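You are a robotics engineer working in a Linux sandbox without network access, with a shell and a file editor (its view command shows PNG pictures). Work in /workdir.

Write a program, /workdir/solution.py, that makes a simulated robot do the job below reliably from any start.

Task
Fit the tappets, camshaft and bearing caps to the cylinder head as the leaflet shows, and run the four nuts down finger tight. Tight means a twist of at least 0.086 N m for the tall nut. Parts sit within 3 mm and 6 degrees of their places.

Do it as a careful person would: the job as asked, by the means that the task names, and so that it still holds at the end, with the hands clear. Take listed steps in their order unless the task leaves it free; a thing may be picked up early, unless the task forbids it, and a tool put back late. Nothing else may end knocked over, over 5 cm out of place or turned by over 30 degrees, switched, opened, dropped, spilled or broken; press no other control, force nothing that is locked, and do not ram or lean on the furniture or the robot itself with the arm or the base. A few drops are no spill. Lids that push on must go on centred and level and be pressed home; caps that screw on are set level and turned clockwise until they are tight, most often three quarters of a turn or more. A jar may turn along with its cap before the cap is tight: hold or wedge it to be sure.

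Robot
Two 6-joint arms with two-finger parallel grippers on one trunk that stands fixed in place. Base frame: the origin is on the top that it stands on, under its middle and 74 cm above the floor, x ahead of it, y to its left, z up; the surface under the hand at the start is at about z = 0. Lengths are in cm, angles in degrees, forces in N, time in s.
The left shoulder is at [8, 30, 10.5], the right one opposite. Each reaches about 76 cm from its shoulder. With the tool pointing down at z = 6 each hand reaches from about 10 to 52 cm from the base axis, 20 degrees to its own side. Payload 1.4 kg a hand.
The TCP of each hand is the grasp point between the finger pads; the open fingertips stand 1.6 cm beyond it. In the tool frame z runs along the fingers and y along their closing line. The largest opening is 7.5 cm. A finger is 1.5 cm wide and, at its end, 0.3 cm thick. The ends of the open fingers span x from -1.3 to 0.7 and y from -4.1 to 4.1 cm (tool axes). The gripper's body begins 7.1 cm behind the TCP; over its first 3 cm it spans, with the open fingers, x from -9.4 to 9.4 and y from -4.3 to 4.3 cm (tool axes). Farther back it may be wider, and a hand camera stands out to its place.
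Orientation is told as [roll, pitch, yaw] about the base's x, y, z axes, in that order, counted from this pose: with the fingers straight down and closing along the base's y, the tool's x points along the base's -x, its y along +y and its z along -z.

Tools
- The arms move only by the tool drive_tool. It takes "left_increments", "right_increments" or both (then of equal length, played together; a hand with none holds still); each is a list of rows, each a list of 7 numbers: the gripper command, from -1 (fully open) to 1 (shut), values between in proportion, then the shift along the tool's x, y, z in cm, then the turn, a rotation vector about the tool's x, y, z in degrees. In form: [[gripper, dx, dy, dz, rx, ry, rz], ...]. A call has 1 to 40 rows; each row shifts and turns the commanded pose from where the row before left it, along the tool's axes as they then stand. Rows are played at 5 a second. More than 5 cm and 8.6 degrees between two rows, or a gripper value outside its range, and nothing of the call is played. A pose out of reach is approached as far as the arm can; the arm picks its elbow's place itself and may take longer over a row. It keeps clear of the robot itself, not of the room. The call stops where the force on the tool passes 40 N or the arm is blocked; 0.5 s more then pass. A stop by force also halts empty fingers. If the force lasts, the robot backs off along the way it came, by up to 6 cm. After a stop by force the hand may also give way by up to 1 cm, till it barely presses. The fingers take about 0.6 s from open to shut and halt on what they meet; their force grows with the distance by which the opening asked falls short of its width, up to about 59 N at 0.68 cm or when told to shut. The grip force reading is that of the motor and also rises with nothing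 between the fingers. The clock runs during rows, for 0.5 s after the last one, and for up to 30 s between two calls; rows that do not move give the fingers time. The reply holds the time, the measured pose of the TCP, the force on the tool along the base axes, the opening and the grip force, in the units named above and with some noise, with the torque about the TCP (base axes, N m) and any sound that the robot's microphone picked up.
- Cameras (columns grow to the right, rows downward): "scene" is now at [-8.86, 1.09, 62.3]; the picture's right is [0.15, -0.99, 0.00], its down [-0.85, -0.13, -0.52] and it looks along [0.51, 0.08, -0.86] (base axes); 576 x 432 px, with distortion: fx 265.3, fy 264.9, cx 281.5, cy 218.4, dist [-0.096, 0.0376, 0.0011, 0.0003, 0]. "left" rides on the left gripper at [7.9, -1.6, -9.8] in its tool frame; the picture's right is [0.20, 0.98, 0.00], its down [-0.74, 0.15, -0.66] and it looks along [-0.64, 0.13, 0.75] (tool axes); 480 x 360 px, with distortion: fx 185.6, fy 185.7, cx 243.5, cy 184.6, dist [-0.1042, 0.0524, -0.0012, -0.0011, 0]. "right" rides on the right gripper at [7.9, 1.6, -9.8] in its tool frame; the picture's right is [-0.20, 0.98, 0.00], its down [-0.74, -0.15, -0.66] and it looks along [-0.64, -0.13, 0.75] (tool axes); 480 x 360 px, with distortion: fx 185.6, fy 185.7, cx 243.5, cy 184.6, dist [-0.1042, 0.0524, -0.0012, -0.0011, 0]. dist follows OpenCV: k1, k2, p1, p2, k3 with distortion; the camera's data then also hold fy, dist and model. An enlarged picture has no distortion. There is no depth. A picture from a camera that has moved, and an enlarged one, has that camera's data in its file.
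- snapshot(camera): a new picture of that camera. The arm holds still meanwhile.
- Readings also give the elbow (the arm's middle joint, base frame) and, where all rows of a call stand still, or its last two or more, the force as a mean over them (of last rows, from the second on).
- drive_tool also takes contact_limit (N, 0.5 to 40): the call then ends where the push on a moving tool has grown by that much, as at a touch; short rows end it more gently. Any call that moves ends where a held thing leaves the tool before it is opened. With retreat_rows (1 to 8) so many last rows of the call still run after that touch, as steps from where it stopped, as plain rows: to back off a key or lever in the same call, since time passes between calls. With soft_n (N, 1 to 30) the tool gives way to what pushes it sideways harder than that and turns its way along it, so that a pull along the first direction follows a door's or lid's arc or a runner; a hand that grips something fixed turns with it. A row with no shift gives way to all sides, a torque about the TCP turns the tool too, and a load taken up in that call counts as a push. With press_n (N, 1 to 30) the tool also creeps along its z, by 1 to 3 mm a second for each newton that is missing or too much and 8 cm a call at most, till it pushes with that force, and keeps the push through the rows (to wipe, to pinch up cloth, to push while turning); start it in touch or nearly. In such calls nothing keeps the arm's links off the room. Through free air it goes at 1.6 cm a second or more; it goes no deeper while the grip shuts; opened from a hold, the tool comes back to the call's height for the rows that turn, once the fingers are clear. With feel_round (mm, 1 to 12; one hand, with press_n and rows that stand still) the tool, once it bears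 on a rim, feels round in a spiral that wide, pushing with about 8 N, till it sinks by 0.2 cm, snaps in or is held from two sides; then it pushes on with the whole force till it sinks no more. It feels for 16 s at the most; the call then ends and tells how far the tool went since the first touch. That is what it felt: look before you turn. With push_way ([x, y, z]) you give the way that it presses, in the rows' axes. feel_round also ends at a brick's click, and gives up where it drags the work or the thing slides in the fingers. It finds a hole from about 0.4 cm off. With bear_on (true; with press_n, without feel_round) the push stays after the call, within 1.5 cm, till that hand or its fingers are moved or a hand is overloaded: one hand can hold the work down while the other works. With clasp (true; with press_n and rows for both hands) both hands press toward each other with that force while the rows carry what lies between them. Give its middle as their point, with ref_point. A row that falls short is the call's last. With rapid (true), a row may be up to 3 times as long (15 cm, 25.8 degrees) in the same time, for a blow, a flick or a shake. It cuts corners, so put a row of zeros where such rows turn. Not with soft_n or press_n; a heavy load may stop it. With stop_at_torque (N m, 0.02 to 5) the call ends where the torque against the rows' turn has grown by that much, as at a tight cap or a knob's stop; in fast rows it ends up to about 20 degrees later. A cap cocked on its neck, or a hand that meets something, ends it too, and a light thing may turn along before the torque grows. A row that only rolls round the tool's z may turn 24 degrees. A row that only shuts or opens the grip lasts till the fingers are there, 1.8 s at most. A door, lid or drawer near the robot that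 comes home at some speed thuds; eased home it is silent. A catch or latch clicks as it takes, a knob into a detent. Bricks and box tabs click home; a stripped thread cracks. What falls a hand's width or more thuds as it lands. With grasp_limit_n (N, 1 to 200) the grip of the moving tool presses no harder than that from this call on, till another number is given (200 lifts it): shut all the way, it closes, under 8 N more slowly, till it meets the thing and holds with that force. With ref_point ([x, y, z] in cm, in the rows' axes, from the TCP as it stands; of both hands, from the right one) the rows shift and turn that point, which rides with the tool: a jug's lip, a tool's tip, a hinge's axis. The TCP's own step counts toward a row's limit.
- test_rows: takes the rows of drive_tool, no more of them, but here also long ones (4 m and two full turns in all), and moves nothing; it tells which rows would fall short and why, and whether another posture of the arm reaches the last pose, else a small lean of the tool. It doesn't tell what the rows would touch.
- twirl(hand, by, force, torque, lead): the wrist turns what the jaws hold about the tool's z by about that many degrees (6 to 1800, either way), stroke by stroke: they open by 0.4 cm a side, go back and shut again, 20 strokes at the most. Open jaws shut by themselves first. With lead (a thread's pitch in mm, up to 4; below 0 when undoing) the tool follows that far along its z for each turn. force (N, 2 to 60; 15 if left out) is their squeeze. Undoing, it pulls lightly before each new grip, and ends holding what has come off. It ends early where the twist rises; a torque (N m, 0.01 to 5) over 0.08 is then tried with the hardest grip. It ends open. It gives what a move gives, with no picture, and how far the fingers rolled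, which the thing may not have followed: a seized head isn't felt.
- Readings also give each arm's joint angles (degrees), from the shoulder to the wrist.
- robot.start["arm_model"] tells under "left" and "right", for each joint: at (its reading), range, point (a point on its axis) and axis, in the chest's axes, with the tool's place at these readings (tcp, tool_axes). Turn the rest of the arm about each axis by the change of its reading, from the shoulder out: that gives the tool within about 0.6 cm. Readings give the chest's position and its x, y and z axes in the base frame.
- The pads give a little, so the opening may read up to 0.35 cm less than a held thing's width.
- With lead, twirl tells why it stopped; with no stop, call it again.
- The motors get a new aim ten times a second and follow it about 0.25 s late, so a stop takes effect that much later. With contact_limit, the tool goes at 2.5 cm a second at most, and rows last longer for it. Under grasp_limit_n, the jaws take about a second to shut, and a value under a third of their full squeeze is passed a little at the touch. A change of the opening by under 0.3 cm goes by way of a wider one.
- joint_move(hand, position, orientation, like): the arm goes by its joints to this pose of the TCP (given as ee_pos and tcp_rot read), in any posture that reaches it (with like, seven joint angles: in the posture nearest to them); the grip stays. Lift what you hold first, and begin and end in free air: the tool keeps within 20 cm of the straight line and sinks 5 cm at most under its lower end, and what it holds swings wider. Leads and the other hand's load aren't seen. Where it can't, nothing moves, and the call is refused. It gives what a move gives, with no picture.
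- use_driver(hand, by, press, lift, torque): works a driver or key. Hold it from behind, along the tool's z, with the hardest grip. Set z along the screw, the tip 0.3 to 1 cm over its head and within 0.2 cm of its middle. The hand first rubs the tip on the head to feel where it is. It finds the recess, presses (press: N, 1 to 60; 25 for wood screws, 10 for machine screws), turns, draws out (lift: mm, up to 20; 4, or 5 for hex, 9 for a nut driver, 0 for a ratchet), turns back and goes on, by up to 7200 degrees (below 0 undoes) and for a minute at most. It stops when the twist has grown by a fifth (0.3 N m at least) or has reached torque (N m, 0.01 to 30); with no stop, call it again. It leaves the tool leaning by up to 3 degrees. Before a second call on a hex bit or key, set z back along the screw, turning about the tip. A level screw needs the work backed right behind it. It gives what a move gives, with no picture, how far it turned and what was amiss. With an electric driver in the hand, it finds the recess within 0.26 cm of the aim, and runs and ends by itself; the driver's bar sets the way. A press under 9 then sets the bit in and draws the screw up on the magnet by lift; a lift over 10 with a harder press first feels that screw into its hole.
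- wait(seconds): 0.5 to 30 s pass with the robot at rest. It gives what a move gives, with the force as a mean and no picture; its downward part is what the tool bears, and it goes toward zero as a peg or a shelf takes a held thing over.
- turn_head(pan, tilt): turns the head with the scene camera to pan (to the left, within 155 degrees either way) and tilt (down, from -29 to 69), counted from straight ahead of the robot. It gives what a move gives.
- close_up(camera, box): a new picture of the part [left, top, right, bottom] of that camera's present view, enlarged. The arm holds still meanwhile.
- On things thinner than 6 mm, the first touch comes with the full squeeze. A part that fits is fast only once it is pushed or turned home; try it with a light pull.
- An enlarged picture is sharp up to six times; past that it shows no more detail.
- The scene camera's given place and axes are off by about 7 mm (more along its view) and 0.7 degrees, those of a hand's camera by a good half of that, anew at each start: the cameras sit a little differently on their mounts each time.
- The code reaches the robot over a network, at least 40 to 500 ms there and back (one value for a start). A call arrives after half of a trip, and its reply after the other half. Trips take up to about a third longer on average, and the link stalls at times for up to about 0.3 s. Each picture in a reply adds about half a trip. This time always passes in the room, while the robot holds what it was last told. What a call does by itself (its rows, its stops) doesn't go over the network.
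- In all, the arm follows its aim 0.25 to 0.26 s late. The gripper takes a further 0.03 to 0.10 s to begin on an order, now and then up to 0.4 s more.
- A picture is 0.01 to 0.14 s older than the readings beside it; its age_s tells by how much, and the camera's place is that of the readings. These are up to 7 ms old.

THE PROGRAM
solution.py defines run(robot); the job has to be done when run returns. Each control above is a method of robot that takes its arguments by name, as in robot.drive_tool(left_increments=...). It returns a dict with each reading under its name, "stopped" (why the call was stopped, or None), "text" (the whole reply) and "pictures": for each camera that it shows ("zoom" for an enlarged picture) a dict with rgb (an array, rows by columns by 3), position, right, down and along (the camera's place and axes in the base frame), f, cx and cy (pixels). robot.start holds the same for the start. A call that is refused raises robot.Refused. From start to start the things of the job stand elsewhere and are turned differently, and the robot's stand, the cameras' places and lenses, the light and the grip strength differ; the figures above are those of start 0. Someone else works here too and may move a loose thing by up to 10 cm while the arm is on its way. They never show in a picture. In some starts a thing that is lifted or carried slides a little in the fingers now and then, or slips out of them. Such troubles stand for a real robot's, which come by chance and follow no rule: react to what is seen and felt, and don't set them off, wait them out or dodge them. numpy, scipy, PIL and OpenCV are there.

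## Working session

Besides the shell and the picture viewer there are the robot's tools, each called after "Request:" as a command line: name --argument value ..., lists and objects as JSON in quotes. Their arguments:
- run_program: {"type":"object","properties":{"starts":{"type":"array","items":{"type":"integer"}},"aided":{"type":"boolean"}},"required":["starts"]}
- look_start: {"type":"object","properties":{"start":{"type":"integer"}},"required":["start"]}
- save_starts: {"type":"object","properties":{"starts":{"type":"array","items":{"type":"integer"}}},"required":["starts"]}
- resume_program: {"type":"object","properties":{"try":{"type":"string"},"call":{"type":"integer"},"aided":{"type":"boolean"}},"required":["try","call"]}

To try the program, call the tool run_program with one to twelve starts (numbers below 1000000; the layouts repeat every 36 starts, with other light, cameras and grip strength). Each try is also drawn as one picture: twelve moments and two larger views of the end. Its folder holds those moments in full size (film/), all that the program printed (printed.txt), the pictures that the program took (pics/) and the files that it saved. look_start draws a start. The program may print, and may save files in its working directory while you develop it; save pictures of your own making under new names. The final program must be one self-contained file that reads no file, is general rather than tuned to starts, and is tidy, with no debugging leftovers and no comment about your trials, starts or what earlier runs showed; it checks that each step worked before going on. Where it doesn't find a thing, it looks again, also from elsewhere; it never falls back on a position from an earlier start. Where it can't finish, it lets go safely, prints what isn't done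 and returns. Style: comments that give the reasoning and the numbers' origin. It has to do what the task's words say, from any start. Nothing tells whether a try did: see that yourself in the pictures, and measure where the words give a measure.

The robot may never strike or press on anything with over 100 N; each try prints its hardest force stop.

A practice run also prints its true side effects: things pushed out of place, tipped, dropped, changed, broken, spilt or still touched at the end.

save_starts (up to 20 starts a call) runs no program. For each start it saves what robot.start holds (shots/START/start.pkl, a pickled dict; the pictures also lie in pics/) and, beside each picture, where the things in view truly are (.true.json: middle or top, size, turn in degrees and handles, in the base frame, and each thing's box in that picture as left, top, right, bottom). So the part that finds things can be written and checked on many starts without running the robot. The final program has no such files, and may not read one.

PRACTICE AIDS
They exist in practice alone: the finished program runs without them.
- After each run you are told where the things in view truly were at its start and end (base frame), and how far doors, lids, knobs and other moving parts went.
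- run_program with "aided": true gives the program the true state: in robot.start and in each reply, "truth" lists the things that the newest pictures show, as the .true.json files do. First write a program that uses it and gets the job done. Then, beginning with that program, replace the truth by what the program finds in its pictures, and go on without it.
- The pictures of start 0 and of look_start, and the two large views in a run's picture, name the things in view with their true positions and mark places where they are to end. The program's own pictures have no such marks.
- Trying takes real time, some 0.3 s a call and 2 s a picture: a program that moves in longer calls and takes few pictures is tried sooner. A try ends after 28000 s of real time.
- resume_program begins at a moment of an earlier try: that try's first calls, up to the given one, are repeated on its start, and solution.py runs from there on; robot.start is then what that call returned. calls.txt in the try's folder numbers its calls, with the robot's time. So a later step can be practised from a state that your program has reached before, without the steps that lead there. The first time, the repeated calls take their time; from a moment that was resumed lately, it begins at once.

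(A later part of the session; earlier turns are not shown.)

```bash
cd /workdir && cat src/c_models.py src/d_chain.py
```

```text
# ---------------------------------------------------------------- the things, as measured in close-ups (cm)

DECK, RIM, TOWER_TOP, STUD_TOP = 6.0, 7.3, 9.92, 12.98  # heights on the head above the mat
TOWER_Y, STUD_X, STUD_RADIUS = 6.0, 2.8, 0.49
BORES = {-9.6: 1.228, -2.4: 1.477, 2.4: 1.477, 9.6: 1.228}  # place along the head: radius
REST = pose((13.0, -1.0, 3.7))  # where the wooden rest holds the camshaft, in the head's axes


class Head:
    """Origin on the mat between the middle bores, y toward the black slot, the ports toward -x."""

    def __init__(self):
        self.solids = [box((-5.5, 5.5), (-11.2, 14.0), (0, 5.0)), box((-4.4, 4.4), (-12.3, 15.1), (0, 5.0))]
        for y in (-TOWER_Y, TOWER_Y):
            self.solids.append(box((-4.08, 4.08), (y - 1.07, y + 1.07), (5, TOWER_TOP - 1.16)))
            for s in (-1, 1):
                self.solids.append(box((s * 1.16, s * 4.08), (y - 1.07, y + 1.07), (5, TOWER_TOP)))
                self.solids.append(drum((s * STUD_X, y, TOWER_TOP), (s * STUD_X, y, STUD_TOP), STUD_RADIUS))
        # What also stands in a hand's way: deck, plate with its bolts, ports and the rings round the bores.
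        self.plate = box((-6, 6), (-15, 17.5), (0, 0.7))
        self.bulk = self.solids[2:] + [self.plate, box((-5.6, 5.6), (-12.4, 15.2), (0, 5.1)),
                                       box((-4.9, 4.9), (-11.8, 14.6), (0, DECK))]
        self.bulk += [drum((x, y, 0), (x, y, 1.4), 0.9, 8) for x in (-4.6, 4.6) for y in (-13.7, 16.3)]
        self.bulk += [box((-7.0, 0), (y - 2, y + 2), (0, 5.1)) for y in (-7.2, 7.2)]
        self.bulk += [drum((0, y, DECK), (0, y, RIM), r + 0.55) for y, r in BORES.items()]

    def edges(self, eye):
        e = Edges()
        e.prism([(-6.03, -15), (5.9, -15), (5.9, 17.47), (-6.03, 17.47)], 0.11, 0.7, eye, RED, None, "plate", 0.63, 0.3)
        for x in (-5.595, 5.54):
            e.line((x, -10.4, 5.04), (x, 13.2, 5.04), -x * X, ANY, "body", 0.63)
        for y in (-12.39, 15.19):
            e.line((-3.6, y, 5.04), (3.6, y, 5.04), -y * Y, ANY, "body", 0.63)
        e.prism([(-3.49, 12.11), (3.45, 12.11), (3.45, 13.89), (-3.49, 13.89)], DECK, DECK + 0.01, eye,
                DARK, DARK, "slot", 0.37, 0.15)
        for y, r in BORES.items():
            e.circle((0, y, RIM), r, DARK, f"bore {y}", 32)
            e.circle((0, y, RIM), r + 0.545, ANY, "boss", 24)
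        for y, s in itertools.product((-TOWER_Y, TOWER_Y), (-1, 1)):
            top = [(s * x, y + w, TOWER_TOP) for x, w in ((1.14, -1.085), (4.075, -1.085), (4.075, 1.085), (1.14, 1.085))]
            for i, corner in enumerate(top):
                e.line(corner, top[i - 1], X, ANY, "tower", 0.37)
            for corner in top[1:3]:
                e.line((*corner[:2], DECK + 0.3), corner, X, ANY, "tower", 0.47)
            foot = np.array([s * STUD_X, y, 0])
            e.flanks(foot + (TOWER_TOP + 0.2) * Z, foot + (STUD_TOP - 0.2) * Z, STUD_RADIUS, eye, ANY, "stud", 0.31)
            e.circle(foot + STUD_TOP * Z, 0.393, ANY, "stud top", 12)
        return e


TOOL_DOWN = np.diag([-1.0, 1.0, -1.0])
FINGER_TIP, FINGER_FRONT = 1.525, 0.624


def pinch(lean, at):
    """A tool pose that closes along y, its hand leaning toward its camera, the fingertips reaching down to `at`."""
    R = about(Y, -lean) @ TOOL_DOWN
    return pose(np.add(at, 0.6 * abs(np.sin(np.radians(lean))) * Z) - R @ [0.04, 0, FINGER_TIP], R)


def yaws(step, span=360):
    return np.array([flat_pose(0, 0, 0, yaw) for yaw in range(0, span, step)])


def plain(model):
    """The model as seen against metal or the fingers, where its outline has no green to go by."""
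    twin = copy.copy(model)
    twin.outline = ANY if model.outline is NOT_GREEN else model.outline
    return twin


class Grips:
    """The tool's poses on a part (`holds`), how unwelcome each is, the part's `width` between the fingers,
    and the `turns` of the part that give as good a hold again."""

    def __init__(self, holds, efforts, width, turns):
        self.holds, self.efforts = np.array(holds), np.broadcast_to(efforts, len(holds))
        self.width, self.turns = width, turns


def grips_from_above(points, width, turns, lie=np.eye(4)):
    """The hand leans as far as the gripper's body (one way) and its camera (the other) stay off the mat."""
    leans = (0, 8, 15, 22, 30, 38, -8, -15, -22, -30)
    return Grips([inv(lie) @ pinch(lean, point) for point in points for lean in leans],
                 np.tile(np.abs(leans) / 30, len(points)), width, turns)


def grips_all_round(middle, width, turns):
    """Across a round part, from any side. The hand can't swing through a full right angle near the mat, so a part
    is let go while still tilted, by less than would tip it back (42 degrees for the small tappet)."""
    return Grips([pose(middle, about(Y, angle)) @ pinch(0, -0.3 * Z) for angle in range(-180, 180, 6)], 0.0, width, turns)


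def on_floor(model, R):
    """A model turned by R, with its lowest point on the mat."""
    return pose(-(corners_of(model.solids) @ R.T)[:, 2].min() * Z, R)


# A part's model also has `lies`: its resting poses on the mat, upright first, each with the yaw after which it
# repeats. Its `righting` gives, for a pose other than upright, the grips to use, the poses in which to let it go
# (with the lie that it then falls into), and lies in which it may wait between two moves.


class Tappet:
    """Origin in the middle of its foot, z up. Both rims are chamfered, and the top carries a disc."""

    height, foot_chamfer, top_chamfer = 2.6, 0.175, 0.05

    def __init__(self, name, radius):
        self.name, self.radius = name, radius
        self.solids = [drum((0, 0, 0), (0, 0, self.height), radius)]
        self.outline = ANY  # its polished side mirrors the mat
        self.middle, self.length = self.height / 2 * Z, 4.0
        self.grips = grips_from_above([(0, 0, 1.1), (0, 0, 1.55)], 2 * radius, yaws(15))
        self.grips.efforts = self.grips.efforts + np.repeat([0, 4], len(self.grips.holds) // 2)  # high up only if need be
        self.lies = [(np.eye(4), 0), (on_floor(self, about(Y, 90)), 360), (on_floor(self, about(Y, 180)), 0)]

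    def righting(self, T):
        ends = [(on_floor(self, about(Y, tilt)), np.eye(4)) for tilt in (0, 10, 18, 26)]
        return grips_all_round(self.middle, 2 * self.radius, yaws(15)), ends, [self.lies[1][0]]

    def edges(self, eye):
        e, r = Edges(), self.radius
        e.flanks(0.3 * Z, (self.height - 0.2) * Z, r, eye, self.outline, "flank", 0.15)

        def facing(out):
            return out @ eye > r

        for z, inward, chamfer in ((0.0, 1, self.foot_chamfer), (self.height, -1, self.top_chamfer)):
            seen = (z - eye[2]) * inward > 0
            e.circle((z + inward * chamfer) * Z, r, ANY if seen else self.outline, "shoulder", 40, keep=facing)
            if seen:
                e.circle(z * Z, r - chamfer - 0.005, self.outline, "end", 40, keep=lambda out: out @ eye < -r)
        if eye[2] > self.height:
            e.circle((self.height + 0.03) * Z, r - 0.295, ANY, "disc", 36, keep=facing if r > 1.3 else None)
        return e


class Nut:
    """Origin in the middle of its foot, z up, two flats facing y."""

    name, height, across, hole = "nut", 1.4, 1.7, 0.528

    def __init__(self):
        self.corners = ring_points((0, 0, 0), self.across / np.sqrt(3), 6)
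        self.solids = [Solid(np.r_[self.corners, self.corners + self.height * Z])]
        self.outline = BRASS
        self.middle, self.length = self.height / 2 * Z, 2.5
        self.grips = grips_from_above([(0, 0, 0.35)], self.across, yaws(60))
        self.lies = [(np.eye(4), 60), (on_floor(self, about(X, 90)), 180)]

    def righting(self, T):
        """On its side it shows its corners to the fingers. Either face may come up."""
        ends = [(on_floor(self, about(Y, flip + tilt)), np.eye(4)) for flip in (0, 180) for tilt in (0, 10, 18, 26)]
        return grips_all_round(self.middle, self.across + 0.15, yaws(30)), ends, [self.lies[1][0]]

    def edges(self, eye):
        e = Edges()
        e.prism(self.corners[:, :2], 0, self.height, eye, self.outline, ANY, "hex", 0.12)
        if not 0 <= eye[2] <= self.height:
            e.circle(self.height * (eye[2] > 0) * Z, self.hole, ANY, "hole", 20)
        return e


class Cap:
    """Origin in the middle of its foot, z up, x through both holes."""

    name, height, length, width, hole, arch = "cap", 1.8, 8.15, 2.19, 0.55, 1.13

    def __init__(self):
        self.solids = [box((-self.length / 2, self.length / 2), (-self.width / 2, self.width / 2), (0, self.height))]
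        self.outline = NOT_GREEN
        self.middle = self.height / 2 * Z
        # Beside the arch, for the camshaft's collars leave the fingers no room in the middle.
        self.grips = grips_from_above([(-2.5, 0, 0.45), (2.3, 0, 0.45)], self.width, yaws(180))
        self.lies = [(np.eye(4), 180), (on_floor(self, about(X, 90)), 360), (on_floor(self, about(X, 180)), 180)]

    def righting(self, T):
        """Too long to be gripped by its ends, it is rolled sideways past its tipping point, a face at a time."""
        roll = 90 * round(np.degrees(np.arctan2(T[2, 1], T[2, 2])) / 90)
        lie, on_side = on_floor(self, about(X, roll)), roll % 180 != 0
        lie = pose(-apply(lie, self.middle) * [1, 1, 0]) @ lie
        grips = [grips_from_above([(x, 0, 0.9) for x in (-1.8, 1.8)], self.height if on_side else self.width,
                                  None, flat_pose(0, 0, 0, yaw) @ lie) for yaw in (0, 180)]
        grips = Grips(np.concatenate([g.holds for g in grips]), np.tile(grips[0].efforts, 2), grips[0].width, np.eye(4)[None])
        steps = [-np.sign(roll) * 53] if on_side else [-61, 61] if roll else [0]
        return grips, [(on_floor(self, about(X, roll + step)), on_floor(self, about(X, roll + 90 * np.sign(step))))
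                       for step in steps], [lie]

    def edges(self, eye):
        a, b = self.length / 2, self.width / 2
        e = Edges()
        e.prism([(-a, -b), (a, -b), (a, b), (-a, b)], 0, self.height, eye, self.outline, ANY, "block", 0.23)
        e.drop(lambda p: (np.abs(p[:, 0]) < self.arch + 0.1) & (p[:, 2] < 0.1))
        if abs(eye[1]) > b:
            e.circle((0, np.sign(eye[1]) * b, 0), self.arch, ANY, "arch", 36, Y, keep=lambda out: out[:, 2] > 0.1)
        if not 0 <= eye[2] <= self.height:
            for x in (-STUD_X, STUD_X):
                e.circle((x, 0, self.height * (eye[2] > 0)), self.hole, ANY, "hole", 20)
        return e


class Camshaft:
    """Origin on its axis midway between the journals, y toward the sprocket, the noses up to either side."""

    name = "camshaft"
    shaft, journal, collar, heel, sprocket = 0.89, 1.1, 1.465, 1.345, 2.75  # radii
    tail, wheel, half_journal, half_lobe, collar_out = -10.85, (12.75, 13.25), 1.2, 0.6, 1.41
    nose, nose_out = 0.55, 1.39  # the radius of a lobe's nose, and its middle's distance from the axis
    lobes = {-9.6: -70, -2.4: 70, 2.4: -70, 9.6: 70}  # place: the nose's angle from upright

    def __init__(self):
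        self.solids = [drum(self.tail * Y, 13.4 * Y, self.shaft), drum(*np.outer(self.wheel, Y), self.sprocket)]
        self.solids += [drum((y - self.half_journal) * Y, (y + self.half_journal) * Y, self.journal) for y in (-TOWER_Y, TOWER_Y)]
        self.collars = [TOWER_Y - self.collar_out, TOWER_Y + self.collar_out]
        self.solids += [drum((y - 0.12) * Y, (y + 0.12) * Y, self.collar - 0.03) for y in self.collars]
        self.profiles = [self.profile(y, angle) for y, angle in self.lobes.items()]
        self.solids += [Solid(np.r_[p[::2] - self.half_lobe * Y, p[::2] + self.half_lobe * Y]) for p, _ in self.profiles]
        self.outline = NOT_GREEN
        # On the bare shaft between the middle lobes, from any side and either way round.
        # The more the hand leans, the farther on its tips go, to keep the fingers' edges off both lobes.
        ways = list(itertools.product(range(-180, 180, 10), (-90, 90), (10, 17, 25, 35)))
        holds = [pose(R=about(Y, roll) @ about(Z, yaw)) @ pinch(lean, (lean / 20 - 1, 0, -0.8)) for roll, yaw, lean in ways]
        self.grips = Grips(holds, [abs(lean - 17) / 30 for _, _, lean in ways], 2 * self.shaft, np.eye(4)[None])
        self.middle, self.length = Y, 24.3
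        self.lies = [(self.on_mat(0), 360)]

    def righting(self, T):
        """It stays put in any roll that has the round back of its last lobe on the mat."""
        lies = [self.on_mat(roll) for roll in range(-50, 91, 20)]
        return self.grips, [(lie, lie) for lie in lies], lies

    def on_mat(self, roll):
        """On the mat it rests on its sprocket and its last lobe."""
        low = -(self.profiles[0][0] @ about(Y, roll)[2]).min()
        slope = (self.sprocket - low) / (self.wheel[0] + 9.6)
        return pose((low + 9.6 * slope) * Z, turn(slope * X) @ about(Y, roll))

    def profile(self, y, angle):
        """Points round a lobe and their outward directions: heel, flank, nose, flank."""
        flank = np.arccos((self.heel - self.nose) / self.nose_out)
        angles = np.r_[np.linspace(flank, 2 * np.pi - flank, 22), [-flank] * 3, np.linspace(-flank, flank, 8), [flank] * 3]
        out = np.c_[np.sin(angles), 0 * angles, np.cos(angles)]
        share = np.r_[[0] * 22, 0.25, 0.5, 0.75, [1] * 8, 0.75, 0.5, 0.25][:, None]
        points = (1 - share) * self.heel * out + share * (self.nose_out * Z + self.nose * out)
        return y * Y + points @ about(Y, angle).T, out @ about(Y, angle).T

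    def edges(self, eye):
        e = Edges()

        def facing(out):
            return out @ eye > self.collar

        e.flanks((self.tail + 0.2) * Y, self.wheel[0] * Y, self.shaft, eye, self.outline, "shaft", 0.3)
        for y in (-TOWER_Y, TOWER_Y):
            e.flanks((y - 1) * Y, (y + 1) * Y, self.journal, eye, self.outline, "journal", 0.2)
        for side in (-1, 1):
            e.circle((side * self.half_journal - TOWER_Y) * Y, self.journal, ANY, "journal end", 24, Y, facing)
        for y in self.collars:
            e.circle((y + 0.045 * np.sign(y - eye[1])) * Y, self.collar, ANY, "collar", 30, Y, facing)
        for points, out in self.profiles:
            lit = ((eye - points) * out).sum(1)
            for end in (-self.half_lobe, self.half_lobe):
                seen = (lit > 0) | ((eye[1] - points[0, 1] - end) * end > 0)
                e.add(points[seen] + end * Y, np.cross(Y, out[seen]), -out[seen], ANY, "lobe end")
            for i in np.flatnonzero(lit * np.roll(lit, 1) < 0):
                p = (points[i] * lit[i - 1] - points[i - 1] * lit[i]) / (lit[i - 1] - lit[i])
                e.line(p - 0.45 * Y, p + 0.45 * Y, -out[i], self.outline, "lobe side", 0.149)
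        return e


def rest_solids():
    """The wooden rest in the head's axes: a bolted board and two blocks with cheeks."""
    solids = [box((-3.2, 3.2), (-8, 8), (-3.7, -2.5))]
    for y in (-TOWER_Y, TOWER_Y):
        solids.append(box((-2.3, 2.3), (y - 0.7, y + 0.7), (-3.7, -1.15)))
        solids += [box((s * 1.2, s * 2.3), (y - 0.7, y + 0.7), (-3.7, 0.0)) for s in (-1, 1)]
    return moved(solids, REST)


class Leaflet:
    """A card that leans back over its foot. Origin under its middle, the printed side toward -x."""

    width, depth, height, ridge = 42.0, 19.3, 26.5, 5.0

    def __init__(self):
        w, d = self.width / 2, self.depth / 2
        self.solids = [Solid([(x, y, z) for y in (-w, w) for x, z in ((-d, 0), (d, 0), (self.ridge, self.height))])]

    def edges(self, eye):
        w, d = self.width / 2, self.depth / 2
        e = Edges()
        e.line((-d, -w, 0), (-d, w, 0), Z, BRIGHT, "foot", 1.0)
        e.line((self.ridge, -w, self.height), (self.ridge, w, self.height), -Z, BRIGHT, "ridge", 1.0)
        for s in (-1, 1):
            e.line((-d, s * w, 0), (self.ridge, s * w, self.height), -s * Y, BRIGHT, "side", 0.7)
        return e


# Cross-sections of a finger in the tool's axes: z, x of its slanting back edge, thickness.
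FINGER = np.array([(FINGER_TIP, -0.55, 0.29), (-1.0, -2.7, 0.75), (-3.0, -4.6, 1.55), (-5.0, -7.5, 2.6), (-6.7, -9.4, 2.7)])


class Fingers:
    """Both fingers at an opening, in the tool's axes."""

    def __init__(self, opening):
        self.half = opening / 2
        self.solids = []
        self.screens = [Solid([(x, s * (self.half + y), z) for z, back, thick in FINGER[i:i + 2]
                               for x in (back, FINGER_FRONT) for y in (0, thick)])
                        for s in (-1, 1) for i in range(len(FINGER) - 1)]

    def edges(self, eye):
        e = Edges()
        for s in (-1, 1):
            def stretch(a, b, inner, start, end, n):
                a, b = (np.array([x, s * (self.half + y), z]) for x, y, z in (a, b))
                e.add(a + np.linspace(start, end, n)[:, None] * (b - a), unit(b - a), inner, DARK, "finger")
            stretch((FINGER_FRONT, 0.29, 1.5), (FINGER_FRONT, 0.618, -0.3), -s * Y, 0.2, 0.9, 10)
            stretch((FINGER_FRONT, 0.407, -0.3), (FINGER_FRONT, 2.175, -4.5), -s * Y, 0.25, 0.8, 16)
            stretch((FINGER_FRONT, 0.1, FINGER_TIP), (FINGER_FRONT, 0.25, FINGER_TIP), -Z, 0.2, 0.8, 3)
            if s * eye[1] < self.half - 0.3:
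                stretch((-0.5, 0.006, 1.6), (-2.7, 0.046, -1.0), X, 0.15, 0.9, 12)
                stretch((0.7, 0.006, FINGER_TIP), (-0.5, 0.006, FINGER_TIP), -Z, 0.2, 0.7, 5)
        return e


# ---------------------------------------------------------------- kinematics

REAL_JOINTS = [0, 1, 3, 4, 5, 6]  # the third of the seven readings has no axis


def spin(axis, degrees):
    """Rotation matrices about axis 0, 1 or 2 for an array of angles."""
    a = np.radians(degrees)
    R = np.zeros(np.shape(a) + (3, 3))
    i, j = (axis + 1) % 3, (axis + 2) % 3
    R[..., axis, axis] = 1
    R[..., i, i] = R[..., j, j] = np.cos(a)
    R[..., j, i] = np.sin(a)
    R[..., i, j] = -np.sin(a)
    return R


def poses(p, R):
    T = np.zeros(np.broadcast_shapes(p.shape[:-1], R.shape[:-2]) + (4, 4))
    T[..., :3, :3], T[..., :3, 3], T[..., 3, 3] = R, p, 1
    return T


class Chain:
    """One arm: a turntable, three hinges in one upright plane, a sideways hinge and a roll.

    The lengths come from the robot's own arm model. All methods take arrays of postures or poses.
    One arm's readings count some joints the other way round; here both count alike.
    """

    def __init__(self, start, side):
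        model = start["arm_model"][side]
        at, points, axes, limits = (np.array(model[key], float)[REAL_JOINTS]
                                    for key in ("at", "point", "axis", "range"))
        points += start["chest position"]
        tool_axes = np.array(model["tool_axes"], float)
        sense = np.sign([axes[0, 2], 1, 1, 1, axes[4] @ tool_axes[0], axes[5] @ tool_axes[2]])
        middle = np.array([0, 0, 0, 0, 90, 0])
        at = middle + sense * (at - middle)
        self.limits = np.sort(middle + sense * (limits.T - middle), axis=0).T
        self.base = np.r_[points[0, :2], 0]
        shoulder, elbow, wrist, side_hinge = (points[1:5] - self.base) @ spin(2, at[0])
        self.shoulder = shoulder * [1, 0, 1]
        self.upper, self.fore = np.linalg.norm(elbow - shoulder), np.linalg.norm(wrist - elbow)
        self.bend = at[1] + at[2] - yaw_of((wrist - elbow)[[2, 0]])
        self.neck = (side_hinge - wrist) @ spin(1, at[1:4].sum())[:, 2]
        self.reach = np.zeros(3)
        bare = self.tool(at)
        self.reach = (np.add(model["tcp"], start["chest position"]) - bare[:3, 3]) @ bare[:3, :3]

    def frame(self, q):
        """Shoulder, elbow, wrist hinge and wrist centre, and the tool's axes."""
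        q = np.asarray(q, float)
        table = spin(2, q[..., 0])
        upper = q[..., 1]
        neck = upper + q[..., 2] + q[..., 3]
        joints = [self.base + table @ self.shoulder]
        for length, tilt in ((self.upper, upper), (self.fore, upper + q[..., 2] - self.bend), (self.neck, neck)):
            joints.append(joints[-1] + length * (table @ spin(1, tilt))[..., 2])
        R = table @ spin(1, neck - 180) @ TOOL_DOWN @ spin(0, q[..., 4] - 90) @ spin(2, q[..., 5])
        return np.stack(joints, -2), R

    def tool(self, q):
        joints, R = self.frame(q)
        return poses(joints[..., 3, :] + R @ self.reach, R)

    def solve(self, T):
        """The elbow-up posture for tool poses; not a number where the arm is too short."""
        R = T[..., :3, :3]
        centre = T[..., :3, 3] - R @ self.reach - self.base
        table = np.degrees(np.arctan2(centre[..., 1], centre[..., 0]))
        R = spin(2, -table) @ R
        neck = np.degrees(np.arctan2(R[..., 0, 2], R[..., 2, 2])) % 360
        R = TOOL_DOWN @ spin(1, 180 - neck) @ R
        sideways = 90 + np.degrees(np.arctan2(-R[..., 1, 2], R[..., 2, 2]))
        roll = np.degrees(np.arctan2(-R[..., 0, 1], R[..., 0, 0]))
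        out = np.hypot(centre[..., 0], centre[..., 1]) - self.shoulder[0] - self.neck * np.sin(np.radians(neck))
        up = centre[..., 2] - self.shoulder[2] - self.neck * np.cos(np.radians(neck))
        with np.errstate(invalid="ignore"):
            knee = np.arccos((out ** 2 + up ** 2 - self.upper ** 2 - self.fore ** 2) / (2 * self.upper * self.fore))
        upper = np.degrees(np.arctan2(out, up)
                           - np.arctan2(self.fore * np.sin(knee), self.upper + self.fore * np.cos(knee)))
        elbow = np.degrees(knee) + self.bend
        return np.stack([table, upper, elbow, neck - upper - elbow, sideways, roll], -1)

    def room(self, q):
        """Degrees left to the nearest joint limit."""
        return np.nan_to_num(np.minimum(q - self.limits[:, 0], self.limits[:, 1] - q).min(-1), nan=-99)

    def jacobian(self, q):
        """Shift (cm) and turn (rad) of the tool in base axes for a radian of each joint, 6 x 6."""
        joints, R = self.frame(q)
        hinge = spin(2, q[0])[:, 1]
        axes = np.array([Z, hinge, hinge, hinge, (R @ spin(2, -q[5]))[:, 0], R[:, 2]])
        points = np.array([self.base, *joints, joints[3]])
        return np.r_[np.cross(axes, joints[3] + R @ self.reach - points).T, axes.T]


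def read_pose(reply, side):
    R = Rotation.from_euler("xyz", reply[side + "_tcp_rot"], degrees=True).as_matrix() @ TOOL_DOWN
    return pose(reply[side + "_ee_pos"], R)
```

```bash
cd /workdir && cat src/e_arm.py src/f_eyes.py src/g_cell.py
```

```text
# ---------------------------------------------------------------- the arm: its bulk and its motion

class Trouble(Exception):
    """A step did not work out; whoever catches it looks again and tries anew."""


def finger_balls():
    """Balls (x, y, z, radius) that fill one finger, y counted from its inner face."""
    balls, z = [], FINGER_TIP - 0.15
    while z > FINGER[-1, 0]:
        back, thick = (np.interp(-z, -FINGER[:, 0], FINGER[:, i]) for i in (1, 2))
        r, step = thick / 2, max(0.4, 0.55 * thick)
        xs = np.linspace(back + r, FINGER_FRONT - r, 2 + int((FINGER_FRONT - back - thick) / step))
        balls += [(x, r, z, r) for x in xs]
        z -= step
    return np.array(balls)


FINGER_BALLS = finger_balls()
# The gripper's plate and motor, and the camera on its stalk, from the robot's description.
HAND_BALLS = np.array([(x, y, -8.7, 2.0) for x in (-7.6, -5.3, -3, -0.7) for y in (-2.6, 0, 2.6)]
                      + [(-4.4, 0, z, 3.4) for z in (-11.5, -14, -16.6)]
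                      + [(x, 0, -12, 1.8) for x in (0.5, 3, 5.5)])
CAMERA_RADIUS, LINK_RADIUS = 2.4, 3.8


def balls_of(model, step=0.45):
    """Points (x, y, z, 0) spread over the edges of a model's solids."""
    points = []
    for solid in model.solids:
        for face in ConvexHull(solid.corners).simplices:
            for a, b in itertools.combinations(solid.corners[face], 2):
                points += list(np.linspace(a, b, 2 + int(np.linalg.norm(b - a) / step)))
    points = np.array(points)
    points = points[np.unique(np.floor(points / step), axis=0, return_index=True)[1]]
    return np.c_[points, np.zeros(len(points))]


def clearance(centres, radii, solids, floor=0.0, enough=3.0):
    """For each row of balls the least gap to the solids and the level `floor`, counted up to `enough`."""
    flat = centres.reshape(-1, 3)
    gaps = np.minimum(centres[..., 2] - radii - floor, enough).ravel()
    radii = np.broadcast_to(radii, centres.shape[:-1]).ravel()
    rise = flat[:, 2] - radii - enough
    order = np.argsort(rise)
    for solid in solids:
        low, high = solid.corners.min(0), solid.corners.max(0)
        near = order[:np.searchsorted(rise, high[2], sorter=order)]
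        for axis in (1, 0):
            near = near[np.abs(flat[near, axis] - (low[axis] + high[axis]) / 2)
                        < (high[axis] - low[axis]) / 2 + radii[near] + enough]
        if len(near):
            outside = np.linalg.norm(np.maximum(np.maximum(low - flat[near], flat[near] - high), 0), axis=1)
            inside = solid.distance(flat[near])
            gaps[near] = np.minimum(gaps[near], np.where(outside > 0, np.maximum(outside, inside), inside) - radii[near])
    return gaps.reshape(centres.shape[:-1]).min(-1)


def line_of(a, b, step=1.5):
    """Postures from a to b, without a, about `step` cm apart at the hand."""
    n = 1 + int(np.abs((b - a) * LEVERS).sum() / step)
    return np.linspace(a, b, n + 1)[1:]


def drawn_back(T, distance):
    """Tool poses moved as nearly upward as they can be without a finger brushing what lies between the two."""
    way = unit(Z - T[..., 2:3, 1] * T[..., :3, 1])
    return poses(T[..., :3, 3] + distance * way, T[..., :3, :3])


LEVERS = np.radians([40, 35, 30, 22, 17, 10])  # cm that the hand's far parts move for a degree of each joint
FRICTION = np.array([0.22, 0.62, 0.5, 0.3, 0.38, 0.35])  # degrees by which each joint trails its command
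PLAY = np.array([0.135, 0, 0, 0, 0.035, 0.04])  # degrees by which a link trails its motor; weight holds the others
STIFFNESS = np.array([80, 80, 80, 10, 10, 10]) * 100 * np.pi / 180  # N cm for a degree off the command
WIDEST = 7.5


class Arm:
    """One arm. Postures are in motor degrees; tool poses are true ones, as far as the calibration knows."""

    def __init__(self, robot, side):
        self.robot, self.side = robot, side
        self.chain = Chain(robot.start, side)
        self.q = self.first_q = self.chain.solve(read_pose(robot.start, side))
        self.play = np.zeros(6)
        self.note(robot.start)
        self.aim = self.q.copy()  # the commanded posture, which the robot keeps but does not tell
        self.asked, self.left_over = WIDEST, np.eye(4)
        self.told_mount = inv(read_pose(robot.start, side)) @ View(robot.start["pictures"][side]).read
        self.mount = self.told_mount
        self.errors = np.zeros(13)  # six joint offsets, the give of four joints under the hand's weight, a shift
        self.load = None  # the balls of a held thing, in the tool's axes
        self.weight, self.weight_at = 0.0, np.zeros(3)

    def note_pose(self, T):
        q = self.chain.solve(T)
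        self.q, self.play = q, np.clip(self.play - (q - self.q), -PLAY, PLAY)

    def note(self, reply):
        self.note_pose(read_pose(reply, self.side))
        self.opening = reply[self.side + "_opening"]
        self.force = np.array(reply[self.side + "_contact_force"])
        self.moment = np.array(reply[self.side + "_moment"])

    def bent(self, q, errors=None):
        """The true joint angles at motor angles q."""
        errors = self.errors if errors is None else errors
        joints, R = self.chain.frame(q)
        hand = joints[..., 3, :] + 6 * R[..., 2]
        hinge = spin(2, q[..., 0])[..., 1]
        axes = np.stack([hinge, hinge, hinge, (R @ spin(2, -q[..., 5]))[..., 0]], -2)
        levers = (np.cross(hand[..., None, :] - joints, -Z) * axes).sum(-1)
        true = q + errors[:6]
        true[..., 1:5] += errors[6:10] * levers
        return true

    def tool(self, q=None, errors=None):
        errors = self.errors if errors is None else errors
        return pose(errors[10:]) @ self.chain.tool(self.bent(self.q + self.play if q is None else q, errors))

    def posture(self, T):
        q = true = self.chain.solve(pose(-self.errors[10:]) @ T)
        for _ in range(2):
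            q = true - (self.bent(q) - q)
        return q

    def balls(self, q, opening, load=None):
        """Centres (postures x balls x 3) and radii of the balls that fill the hand, and centres along the arm."""
        fingers = [FINGER_BALLS * [1, s, 1, 1] + [0, s * opening / 2, 0, 0] for s in (-1, 1)]
        own = np.concatenate(fingers + [HAND_BALLS, [np.r_[self.mount[:3, 3], CAMERA_RADIUS]]]
                             + ([] if load is None else [load]))
        joints, R = self.chain.frame(self.bent(np.atleast_2d(q)))
        joints += self.errors[10:]
        hand = joints[:, 3:] + (own[:, :3] + self.chain.reach) @ R.transpose(0, 2, 1)
        links = [np.linspace(joints[:, i], joints[:, i + 1], n, axis=1) for i, n in ((0, 6), (1, 7), (2, 2))]
        return hand, own[:, 3], np.concatenate(links, 1)

    def gaps(self, q, solids, opening=None, load=None, tips=0.0):
        """For each posture the least gap to the solids and the mat, and from the hand to its own arm.

        The fingertips and the load are credited with `tips` cm above the mat, where they are meant to come near it.
        """
        hand, radii, links = self.balls(q, self.opening if opening is None else opening, load)
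        floor = np.where(radii < 0.4, -tips, 0.0)
        own = [self.chain.base + z * Z for z in (2, 6, 10)]
        own = np.concatenate([np.broadcast_to(own, (len(links), 3, 3)), links[:, :5]], 1)
        apart = np.linalg.norm(hand[:, ::2, None] - own[:, None], axis=-1).min(-1) - radii[::2]
        return np.minimum.reduce([clearance(hand, radii, solids, floor), clearance(links[:, 2:], LINK_RADIUS, solids),
                                  apart.min(-1) - LINK_RADIUS - 2.5])

    def solids(self, q=None):
        """This arm as others have to see it."""
        q = self.q if q is None else q
        joints = self.chain.frame(self.bent(q))[0] + self.errors[10:]
        T = self.tool(q)
        links = [drum(a - 4 * unit(b - a), b + 4 * unit(b - a), 4.8, 8) for a, b in zip(joints, joints[1:])]
        hand = [box((-9.4, 1), (-6.5, 6.5), (-19, -5)), drum(self.mount[:3, 3] + X, (0, 0, -12), 2.6, 8)]
        foot = drum(self.chain.base, self.chain.base + 13 * Z, 5.5, 8)
        return [foot] + links + moved(hand + Fingers(self.opening).screens, T)

    def give(self, q, force, point=(0, 0, 0)):
        """Degrees by which the command must lead q for a point of the tool to bear with that force (N)."""
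        arm = self.chain.tool(q)[:3, :3] @ np.asarray(point, float)
        return self.chain.jacobian(q).T @ np.r_[force, np.cross(arm, force)] / STIFFNESS

    def command(self, q):
        """The command that holds the arm at q with its load."""
        return q + self.give(q, self.weight * Z, self.weight_at) if self.weight else q

    def rows(self, postures, openings):
        """The rows through postures, and what their rounding leaves over. The robot counts in hundredths, and
        rows add up, so each row makes good the rounding of the one before."""
        tools, scale = self.chain.tool(np.array(postures)), np.r_[1, 1, 1, np.degrees([1, 1, 1])]
        T, rows = tools[0] @ self.left_over, []
        for target, opening in zip(tools[1:], openings):
            row = (gap(T, target) * scale).round(2)
            T = nudge(T, row / scale)
            rows.append([float(1 - 2 * opening / WIDEST), *row.tolist()])
        return rows, inv(tools[-1]) @ T

    def allows(self, postures, opening):
        """Whether the robot's own guard against touching itself lets the arm go through these postures."""
        path = np.r_[np.linspace(self.aim, postures[0], 7), postures[1:]]
        reply = self.robot.test_rows(**{self.side + "_increments": self.rows(path, [opening] * len(path))[0]})
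        return f"{len(path) - 1} (row" not in reply["text"]

    def drive(self, aims, openings=None, step=3.0, **options):
        """Play commanded postures, in rows of at most `step` cm. Tells whether the robot stopped early."""
        path, asked = [self.aim], []
        for i, aim in enumerate(aims):
            aim = np.clip(aim, self.chain.limits[:, 0] + 0.2, self.chain.limits[:, 1] - 0.2)
            self.asked = self.asked if openings is None else openings[i]
            for n in itertools.count(1):
                part = np.linspace(path[-1], aim, n + 1)
                T = self.chain.tool(part)
                d = np.array([gap(a, b) for a, b in zip(T, T[1:])])
                if np.linalg.norm(d[:, :3], axis=1).max() < step and np.linalg.norm(d[:, 3:], axis=1).max() < np.radians(8.4):
                    break
            path += list(part[1:])
            asked += [self.asked] * n
        rows, self.left_over = self.rows(path, asked)
        for first in range(0, len(rows), 40):
            chunk = rows[first:first + 40]
            reply = self.robot.drive_tool(**{self.side + "_increments": chunk}, **options)
            self.note(reply)
            self.aim = path[first + len(chunk)]
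            if reply["stopped"] or "out of reach" in reply["text"]:
                slipped = self.load is not None and "left the tool" in reply["text"]
                self.weight *= not slipped
                self.aim = self.command(self.q)  # after a stop the command lies about where the tool is
                if slipped:
                    raise Trouble("a part slipped out of the fingers")
                return True
        return False

    def glide(self, postures, step=3.0, **options):
        """Move along postures; each joint's command leads by its friction, so that it arrives."""
        aims, before = [], self.q + self.play
        lead = np.clip(self.aim - self.command(before), -FRICTION, FRICTION)
        for q in postures:
            moves = np.abs(q - before) > 0.12
            lead = np.where(moves, (FRICTION + PLAY) * np.sign(q - before), 0.7 * lead)
            aims.append(self.command(q) + lead)
            before = np.where(moves, q, before)
        return self.drive(aims, step=step, **options)

    def straight(self, T, step=1.5, **options):
        """Move the tool in a straight line to T."""
        start = self.tool()
        d = gap(start, T)
        n = 1 + int(max(np.linalg.norm(d[:3]) / step, np.degrees(np.linalg.norm(d[3:])) / 6))
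        postures = self.posture(np.array([nudge(start, d * (i + 1) / n) for i in range(n)]))
        if np.isnan(postures).any():
            raise Trouble("a straight move leaves the arm's reach")
        return self.glide(postures, step=2 * step, **options)

    def settle(self, T, tolerance=0.06, tries=4):
        """Come to rest at T in free air. A dying shake frees each joint from its friction."""
        q = self.posture(T)
        if np.isnan(q).any():
            raise Trouble("a pose is out of the arm's reach")
        for _ in range(tries):
            rest = self.command(q)
            self.drive([rest + (-1) ** i * FRICTION * (2 - 0.17 * i) for i in range(8)] + [rest])
            # The arm now stands at its command, so a difference is an error in what we hold the command to be.
            off, self.play = self.q - q, np.zeros(6)
            self.aim = self.aim + np.where(np.abs(off) > FRICTION, 0.9, 0.4) * off
            miss = self.tool()[:3, 3] - T[:3, 3]
            if np.linalg.norm(miss * [1, 1, 0.4]) < tolerance:
                break

    def land(self, T, tolerance=0.06, tries=5):
        """Come down onto T. The joints stop short by their friction, but by the same each time that they come
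        from the same side: so back off and come again, with the miss taken off."""
        q = self.posture(T)
        back = self.posture(up(T, 0.7)) - q
        if np.isnan(back).any():
            raise Trouble("a pose is out of the arm's reach")
        back = np.where(back < 0, -1, 1) * np.maximum(np.abs(back), 0.5)
        lead = -np.sign(back) * (FRICTION + PLAY)
        for _ in range(tries):
            rest = self.command(q)
            self.drive([rest + back - lead] * 2 + [rest + back / 2 + lead, rest + lead, rest + lead])
            lead -= 0.5 * (self.q + self.play - q)
            if np.linalg.norm((self.tool() - T)[:3, 3] * [1, 1, 0.15]) < tolerance:
                break

    def push(self, start, end, step=0.4, **options):
        """Go on as far as from one tool pose to the other, the command keeping its present lead."""
        d = gap(start, end)
        n = 1 + int(max(np.linalg.norm(d[:3]) / step, np.degrees(np.linalg.norm(d[3:])) / 6))
        postures = self.posture(np.array([nudge(start, d * i / n) for i in range(n + 1)]))
        if np.isnan(postures).any():
            raise Trouble("a straight move leaves the arm's reach")
        return self.drive(self.aim + postures[1:] - postures[0], **options)

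    def lower(self, T):
        """Push down to the height of T. Where friction or a rim holds the tool back, the command goes on by up to
        7 mm, which is about 6 N. Tells how far above T the tool has stayed."""
        for most in (np.inf, 0.35, 0.35):
            above = self.tool()[2, 3] - T[2, 3]
            if above > 0.15:
                self.push(up(T, above), up(T, above - min(above, most)), 0.3)
< truncated lines 286-374 >
...re wide."""
        points = np.atleast_2d(points)
        pixels, shown = self.pixels(points)
        if not shown.any():
            raise Trouble(f"the {self.name} camera does not face what it should look at")
        low, high = pixels[shown].min(0), pixels[shown].max(0)
        pad = 2 * margin * self.f / np.linalg.norm(points[shown].mean(0) - self.where()[:3, 3])
        size = self.size * np.clip(((high - low + pad) / self.size).max(), 1 / 6, widest)
        corner = np.clip((low + high - size) / 2, 0, self.size - size)
        frame = [int(round(v)) for v in (*corner, *(corner + size))]
        return self.develop(self.robot.close_up(camera=self.name, box=frame)["pictures"]["zoom"])


def loosened(info, T, shift, degrees):
    """What is known of a model at T in a camera's axes, if that camera is itself unsure by so much."""
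    A = adjoint(inv(T))
    return np.linalg.inv(np.linalg.inv(info + 1e-3 * np.eye(6)) + A @ np.linalg.inv(prior_of(shift, degrees)) @ A.T)


class Calibration:
    """Joint errors, camera mounts and the head's place, solved together from all sightings so far."""

    # How far each unknown may be off at first: joint offsets (degrees; the wrist has the large ones), their give
    # (degrees for a cm of the hand's lever), the arm's place (cm), and a camera's place (cm) and turn (degrees).
    ARM = np.r_[0.5, 0.4, 0.5, 2.5, 2.5, 3.0, 0.004, 0.004, 0.008, 0.015, [0.2] * 3, [0.35] * 6]
    GIVE = np.array([0.013, 0.013, 0.013, 0.045])
    POLE = np.r_[0.6, 0.6, 1.0, [0.6] * 3]

    def __init__(self, eyes, head):
        self.eyes, self.first_head, self.head = eyes, head, head
        self.spans = {"left": slice(0, 19), "right": slice(19, 38), "scene": slice(38, 44)}
        self.scale = np.r_[self.ARM, self.ARM, self.POLE, 3.0, 3.0, 5.0]
        self.x = np.zeros(len(self.scale))
        self.sightings = {name: [] for name in eyes}

    def add(self, view, fit, of_head=True):
        """A fit of the head or, in a hand's camera, of that hand's fingers."""
        slack = (0.02, 0.05) if not of_head else (0.05, 0.17) if view.eye.arm else (0.1, 0.1)
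        weight = np.linalg.cholesky(loosened(fit.info, fit.T, *slack)).T
        self.sightings[view.eye.name].append((view.q if view.eye.arm else view.read, inv(fit.T), weight, of_head))

    def unpack(self, x, name):
        """A camera's joint errors and mount, and the head's pose."""
        values = x * self.scale
        own, arm = values[self.spans[name]], self.eyes[name].arm
        mount = nudge(arm.told_mount if arm else np.eye(4), np.r_[own[-6:-3], np.radians(own[-3:])])
        if arm:  # the readings are right where the arm first stood, whatever the offsets are
            own[6:10] += self.GIVE
            own[10:13] += (arm.chain.tool(arm.first_q) - arm.chain.tool(arm.first_q + own[:6]))[:3, 3]
        return own[:-6], mount, self.first_head @ flat_pose(values[-3], values[-2], 0, values[-1])

    def misses(self, x, name):
        errors, mount, head = self.unpack(x, name)
        arm = self.eyes[name].arm
        at, seen, weight, of_head = (np.array(column) for column in zip(*self.sightings[name]))
        carrier = arm.tool(at, errors) if arm else at
        D = seen @ np.where(of_head[:, None, None], np.linalg.inv(carrier @ mount) @ head, inv(mount))
        return np.einsum("nij,nj->ni", weight, np.c_[D[:, :3, 3], turn_of(D[:, :3, :3])])

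    def solve(self):
        n = len(self.x)
        for _ in range(5):
            A, b = np.eye(n), -self.x
            for name in (name for name in self.eyes if self.sightings[name]):
                miss = self.misses(self.x, name)
                trust = 1 / (1 + (miss ** 2).sum(1) / 30)  # a sighting that disagrees with the rest counts less
                J = np.zeros(miss.shape + (n,))
                for i in np.r_[self.spans[name], n - 3:n]:
                    J[..., i] = (self.misses(self.x + 1e-4 * np.eye(n)[i], name) - miss) / 1e-4
                A += np.einsum("s,sij,sik->jk", trust, J, J)
                b = b - np.einsum("s,sij,si->j", trust, J, miss)
            self.x = self.x + np.linalg.solve(A, b)
        for name, eye in self.eyes.items():
            errors, mount, self.head = self.unpack(self.x, name)
            if eye.arm:
                eye.arm.errors, eye.arm.mount = errors, mount
            else:
                eye.error = mount


# ---------------------------------------------------------------- the work cell: what stands where

SIDES = {"left": 1, "right": -1}
# The camera's pole with its foot, and the plates that the arms stand on.
STAND = [drum((0, 0, 0), (0, 0, 5), 5.3, 12), drum((0, 0, 0), (-8, 0, 36), 2.6, 8)]
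STAND += [box((1.5, 9.1), (y - 10.2, y + 10.2), (0, 0.8)) for y in (-30, 30)]
# Until the parts are found, any spot of the mat may hold one, the camshaft's sprocket being the tallest.
ANY_PART = [box((-20, 80), (-80, 80), (0, 5.5))]


def on_plane(view, pixels, z):
    """Where the rays through the pixels meet the level z, and which of them go down at all."""
    rays = view.ray(pixels) @ view.pose[:3, :3].T
    down = rays[..., 2] < -0.05
    return view.pose[:3, 3] + rays * ((z - view.pose[2, 3]) / np.minimum(rays[..., 2], -0.05))[..., None], down


def grid_of(view):
    return np.stack(np.meshgrid(np.arange(view.size[0]), np.arange(view.size[1])), -1)


def head_in(view, model):
    """The head in a view from the pole, found by the two red ends of its plate."""
    r, g, b = np.log(view.soft(0.6) + 12).transpose(2, 0, 1)
    red = cv2.dilate(((r - g > 0.35) & (g - b < 0.3)).astype(np.uint8), np.ones((2, 2)))
    ends = [(x, y, 0.6) for x in np.arange(-5.5, 6) for y in (-14.3, -13.3, 15.9, 16.9)]
    beside = [(x, y, 0.6) for x in np.arange(-5.5, 6) for y in (-18, -6, 8, 20.5)]
    places = np.array([(x, y, 0) for x in np.arange(5, 55.0) for y in np.arange(-35, 36.0)])
    ranked = []
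    for yaw in range(0, 180, 5):
        pixels = view.pixel(apply(inv(view.pose), places[:, None] + np.r_[ends, beside] @ about(Z, yaw).T))
        u, v = np.clip(np.rint(pixels).astype(int), 0, view.size - 1).transpose(2, 0, 1)
        hits = red[v, u].reshape(len(places), 2, -1, 4).mean(2)
        # Each end counts by its root, so that two half hidden ends beat one patch of something red.
        score = np.sqrt(hits[:, 0, :2].mean(1)) + np.sqrt(hits[:, 0, 2:].mean(1)) - 2 * hits[:, 1].mean(1)
        ranked.append((score.max(), yaw, places[score.argmax()]))
    guesses = [inv(view.pose) @ pose(place, about(Z, yaw)) @ T for _, yaw, place in sorted(ranked, key=lambda r: -r[0])[:5]
               for T in (np.eye(4), flat_pose(0, 2.5, 0, 180))]
    return search(view, model, guesses, prior_of((3, 3, 1), (1, 1, 6)), 4.0, tries=6)


def levelled(T):
    """The nearest pose that stands upright on the mat."""
    return flat_pose(T[0, 3], T[1, 3], 0, yaw_of(T[:3, 0]))


def tool_poses(arm, points, lean, side, roll):
    """Tool poses at the points: the tip leans outward and sideways, and the tool is rolled about itself."""
    bearing = np.degrees(np.arctan2(*(points - arm.chain.base)[:, 1::-1].T))
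    return poses(points, spin(2, bearing) @ spin(1, -lean) @ TOOL_DOWN @ spin(0, side) @ spin(2, roll))


def parked(arm, bearing=20.0):
    """The arm folded up over its own corner, turned outward by the bearing."""
    return np.array([SIDES[arm.side] * bearing, -25, 115, 65, 90, 0])


class Part:
    """A loose part: lying at `rests`, or held by `arm` at `held` in the tool's axes."""

    def __init__(self, model, rests):
        self.model, self.rests = model, rests
        self.arm = self.held = None
        self.place = None  # its place on the head, once it is fitted there
        self.askew = False  # it has fallen onto something and may lean any way
        self.threaded = self.snug = self.tight = False  # of a nut: it has run down some, met the cap, and been checked

    @property
    def pose(self):
        return self.arm.tool() @ self.held if self.arm else self.rests

    def solids(self):
        return moved(self.model.solids, self.pose)


class Cell:
    """The robot and everything it knows of the table."""

    def __init__(self, robot):
        self.robot = robot
        self.arms = {side: Arm(robot, side) for side in SIDES}
        self.eyes = {side: Eye(robot, side, arm) for side, arm in self.arms.items()}
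        self.eyes["scene"] = Eye(robot, "scene")
        self.head_model, self.leaflet_model = Head(), Leaflet()
        self.calibration = self.leaflet = self.mat = None
        self.parts = []
        self.unknown = ANY_PART
        self.rng = np.random.default_rng(1)

    @property
    def head(self):
        return self.calibration.head

    def fixtures(self):
        solids = list(STAND)
        if self.calibration:
            solids += moved(self.head_model.bulk + rest_solids(), self.head)
        if self.leaflet is not None:
            solids += moved(self.leaflet_model.solids, self.leaflet)
        if self.mat is not None:  # a wall stands along the mat's far edge
            far = min(apply(inv(self.head), self.mat.corners)[:, 0].max(), 47.0) - 1
            solids.append(box((far, far + 10), (-120, 120), (0, 120)).moved(self.head))
        return solids

    def other(self, arm):
        return next(other for other in self.arms.values() if other is not arm)

    def obstacles(self, arm, but=None, others=None):
        """All that is in an arm's way; `others` is a posture that the other arm will have by then."""
        loose = [s for part in self.parts if part is not but and not part.arm for s in part.solids()]
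        return self.fixtures() + loose + self.unknown + self.other(arm).solids(others)

    def park(self, arm, bearing=20.0):
        goal = parked(arm, bearing)
        if np.abs(arm.q - goal).max() > 3:
            arm.travel(goal, self.obstacles(arm), 2.5)

    def aim_scene(self, pan, tilt=60.0):
        self.robot.turn_head(pan=float(pan), tilt=float(tilt))
        return self.eyes["scene"].snapshot()

    def find_head(self):
        eye = self.eyes["scene"]
        for pan in (0, 30, -30, 60, -60):
            view = self.aim_scene(pan)
            fit = head_in(view, self.head_model)
            if fit.score < 0.55:
                continue
            rough = view.pose @ fit.T
            view = eye.zoom(apply(rough, self.head_model.plate.corners), 5.0)
            guesses = [inv(view.pose) @ rough @ T for T in (np.eye(4), flat_pose(0, 2.5, 0, 180))]
            fit = search(view, self.head_model, guesses, prior_of(2, 2), 2.0)
            if fit.score > 0.6:
                self.calibration = Calibration(self.eyes, levelled(view.pose @ fit.T))
                self.calibration.add(view, fit)
                self.calibration.solve()
                return
        raise Trouble("the cylinder head is not to be seen")

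    def sight_fingers(self, arm):
        """Pin the hand camera's place against the open fingers."""
        model = Fingers(arm.opening)
        tips = [(x, s * model.half, z) for s in (-1, 1) for x, z in ((0.6, 1.5), (-2.7, -1), (0.6, -4))]
        view = self.eyes[arm.side].zoom(apply(arm.tool(), tips), 1.5)
        T = inv(arm.mount)
        reach = 1.2 * view.f / np.linalg.norm(T[:3, 3])
        starts = [swung(view, T, shift) for _, shift in best_shifts(view, model, T, reach, count=2)]
        fit = max((fit_edges(view, model, start, prior_of(0.4, 0.4), 12, (), T) for start in starts + [T]),
                  key=lambda fit: fit.score)
        if fit.score > 0.6:
            self.calibration.add(view, fit, of_head=False)
        return fit

    def screens(self, view, but=None):
        """What may hide things from a view, in its camera's axes."""
        solids = [s for part in self.parts if part is not but for s in part.solids()]
        return moved(solids, inv(view.pose)) + view.fingers

    def sight_head(self, arm, near=None, unsure=False):
        """Fit the head in a hand's camera, note the sighting, and give the head's pose as this arm has it."""
        eye = self.eyes[arm.side]
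        if near is None:
            view = eye.zoom(apply(self.head, self.head_model.edges(10 * Z).arrays()[0]), 1.0, 0.7 if unsure else 0.5)
        else:
            view = eye.zoom(near, 7.0, 0.5)
        T, screens = inv(view.pose) @ self.head, self.screens(view)
        middle = apply(inv(T), view.ray(view.size / 2) * np.linalg.norm(apply(T, 7 * Z)) * 0.9)
        if unsure:  # the roll joint has the largest error
            guesses = [inv(arm.mount) @ pose(R=about(Z, roll)) @ arm.mount @ T for roll in (0, -3, 3, -6, 6)]
            fit = search(view, self.head_model, guesses, prior_of(2, 4), 4.0, screens, point=middle)
        else:
            # Fitted parts may hide most of it; the calibration then has to make up for what does not show.
            point = middle if near is None else apply(inv(self.head), near)
            prior = prior_of(0.7, 1.5) if near is None else prior_at(T, 0.15, 0.5, point)
            fit = search(view, self.head_model, [T], prior, 1.0 if near is None else 0.5, screens, 2, point)
        self.shown(view, self.head_model, fit, screens)  # dev
        if fit.score < 0.6 or fit.count < (100 if near is None else 20):
            return None
        self.calibration.add(view, fit)
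        return view.pose @ fit.T

    def calibrate(self, arm, count=6):
        """Look at the head from postures that differ as much as they can, at first from well away."""
        self.sight_fingers(arm)
        n, rng, eye = 1500, self.rng, self.eyes[arm.side]
        points = apply(self.head, rng.uniform((-18, -22, 4), (8, 22, 22), (n, 3)))
        q = arm.posture(tool_poses(arm, points, rng.uniform(-5, 40, n), rng.normal(0, 10, n), rng.uniform(-100, 100, n)))
        q = q[arm.chain.room(q) > 3]
        marks = apply(self.head, [(x, y, 8) for x in (-4, 4) for y in (-11, -6, 0, 6, 13)])
        cameras = arm.tool(q) @ arm.mount
        facing = np.array([np.mean(np.abs(eye.pixels(marks, C)[0] / eye.size - (0.5, 0.35)).max(1) < 0.27) for C in cameras])
        q = q[(facing > 0.55) & (cameras[:, 2, 3] > 17)]
        done = []
        for _ in range(2 * count):
            solids = self.obstacles(arm)
            margin = 2.9 if len(done) < 2 else 2.0
            unlike = np.min([np.linalg.norm((q - p) / [20, 15, 20, 15, 10, 50], axis=1) for p in done], axis=0) \
                if done else arm.tool(q)[:, 2, 3]
            unlike[arm.gaps(q, solids) < margin] = -1
            if len(done) == count or unlike.max() < 0:
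                break
            goal, q = q[unlike.argmax()], np.delete(q, unlike.argmax(), 0)
            if arm.route(goal, solids, margin) is None:
                continue
            arm.travel(goal, solids, margin)
            if self.sight_head(arm, unsure=len(done) < 4) is not None:
                done.append(goal)
                self.calibration.solve()
        if len(done) < 3:
            raise Trouble(f"the {arm.side} camera does not make out the head")
```

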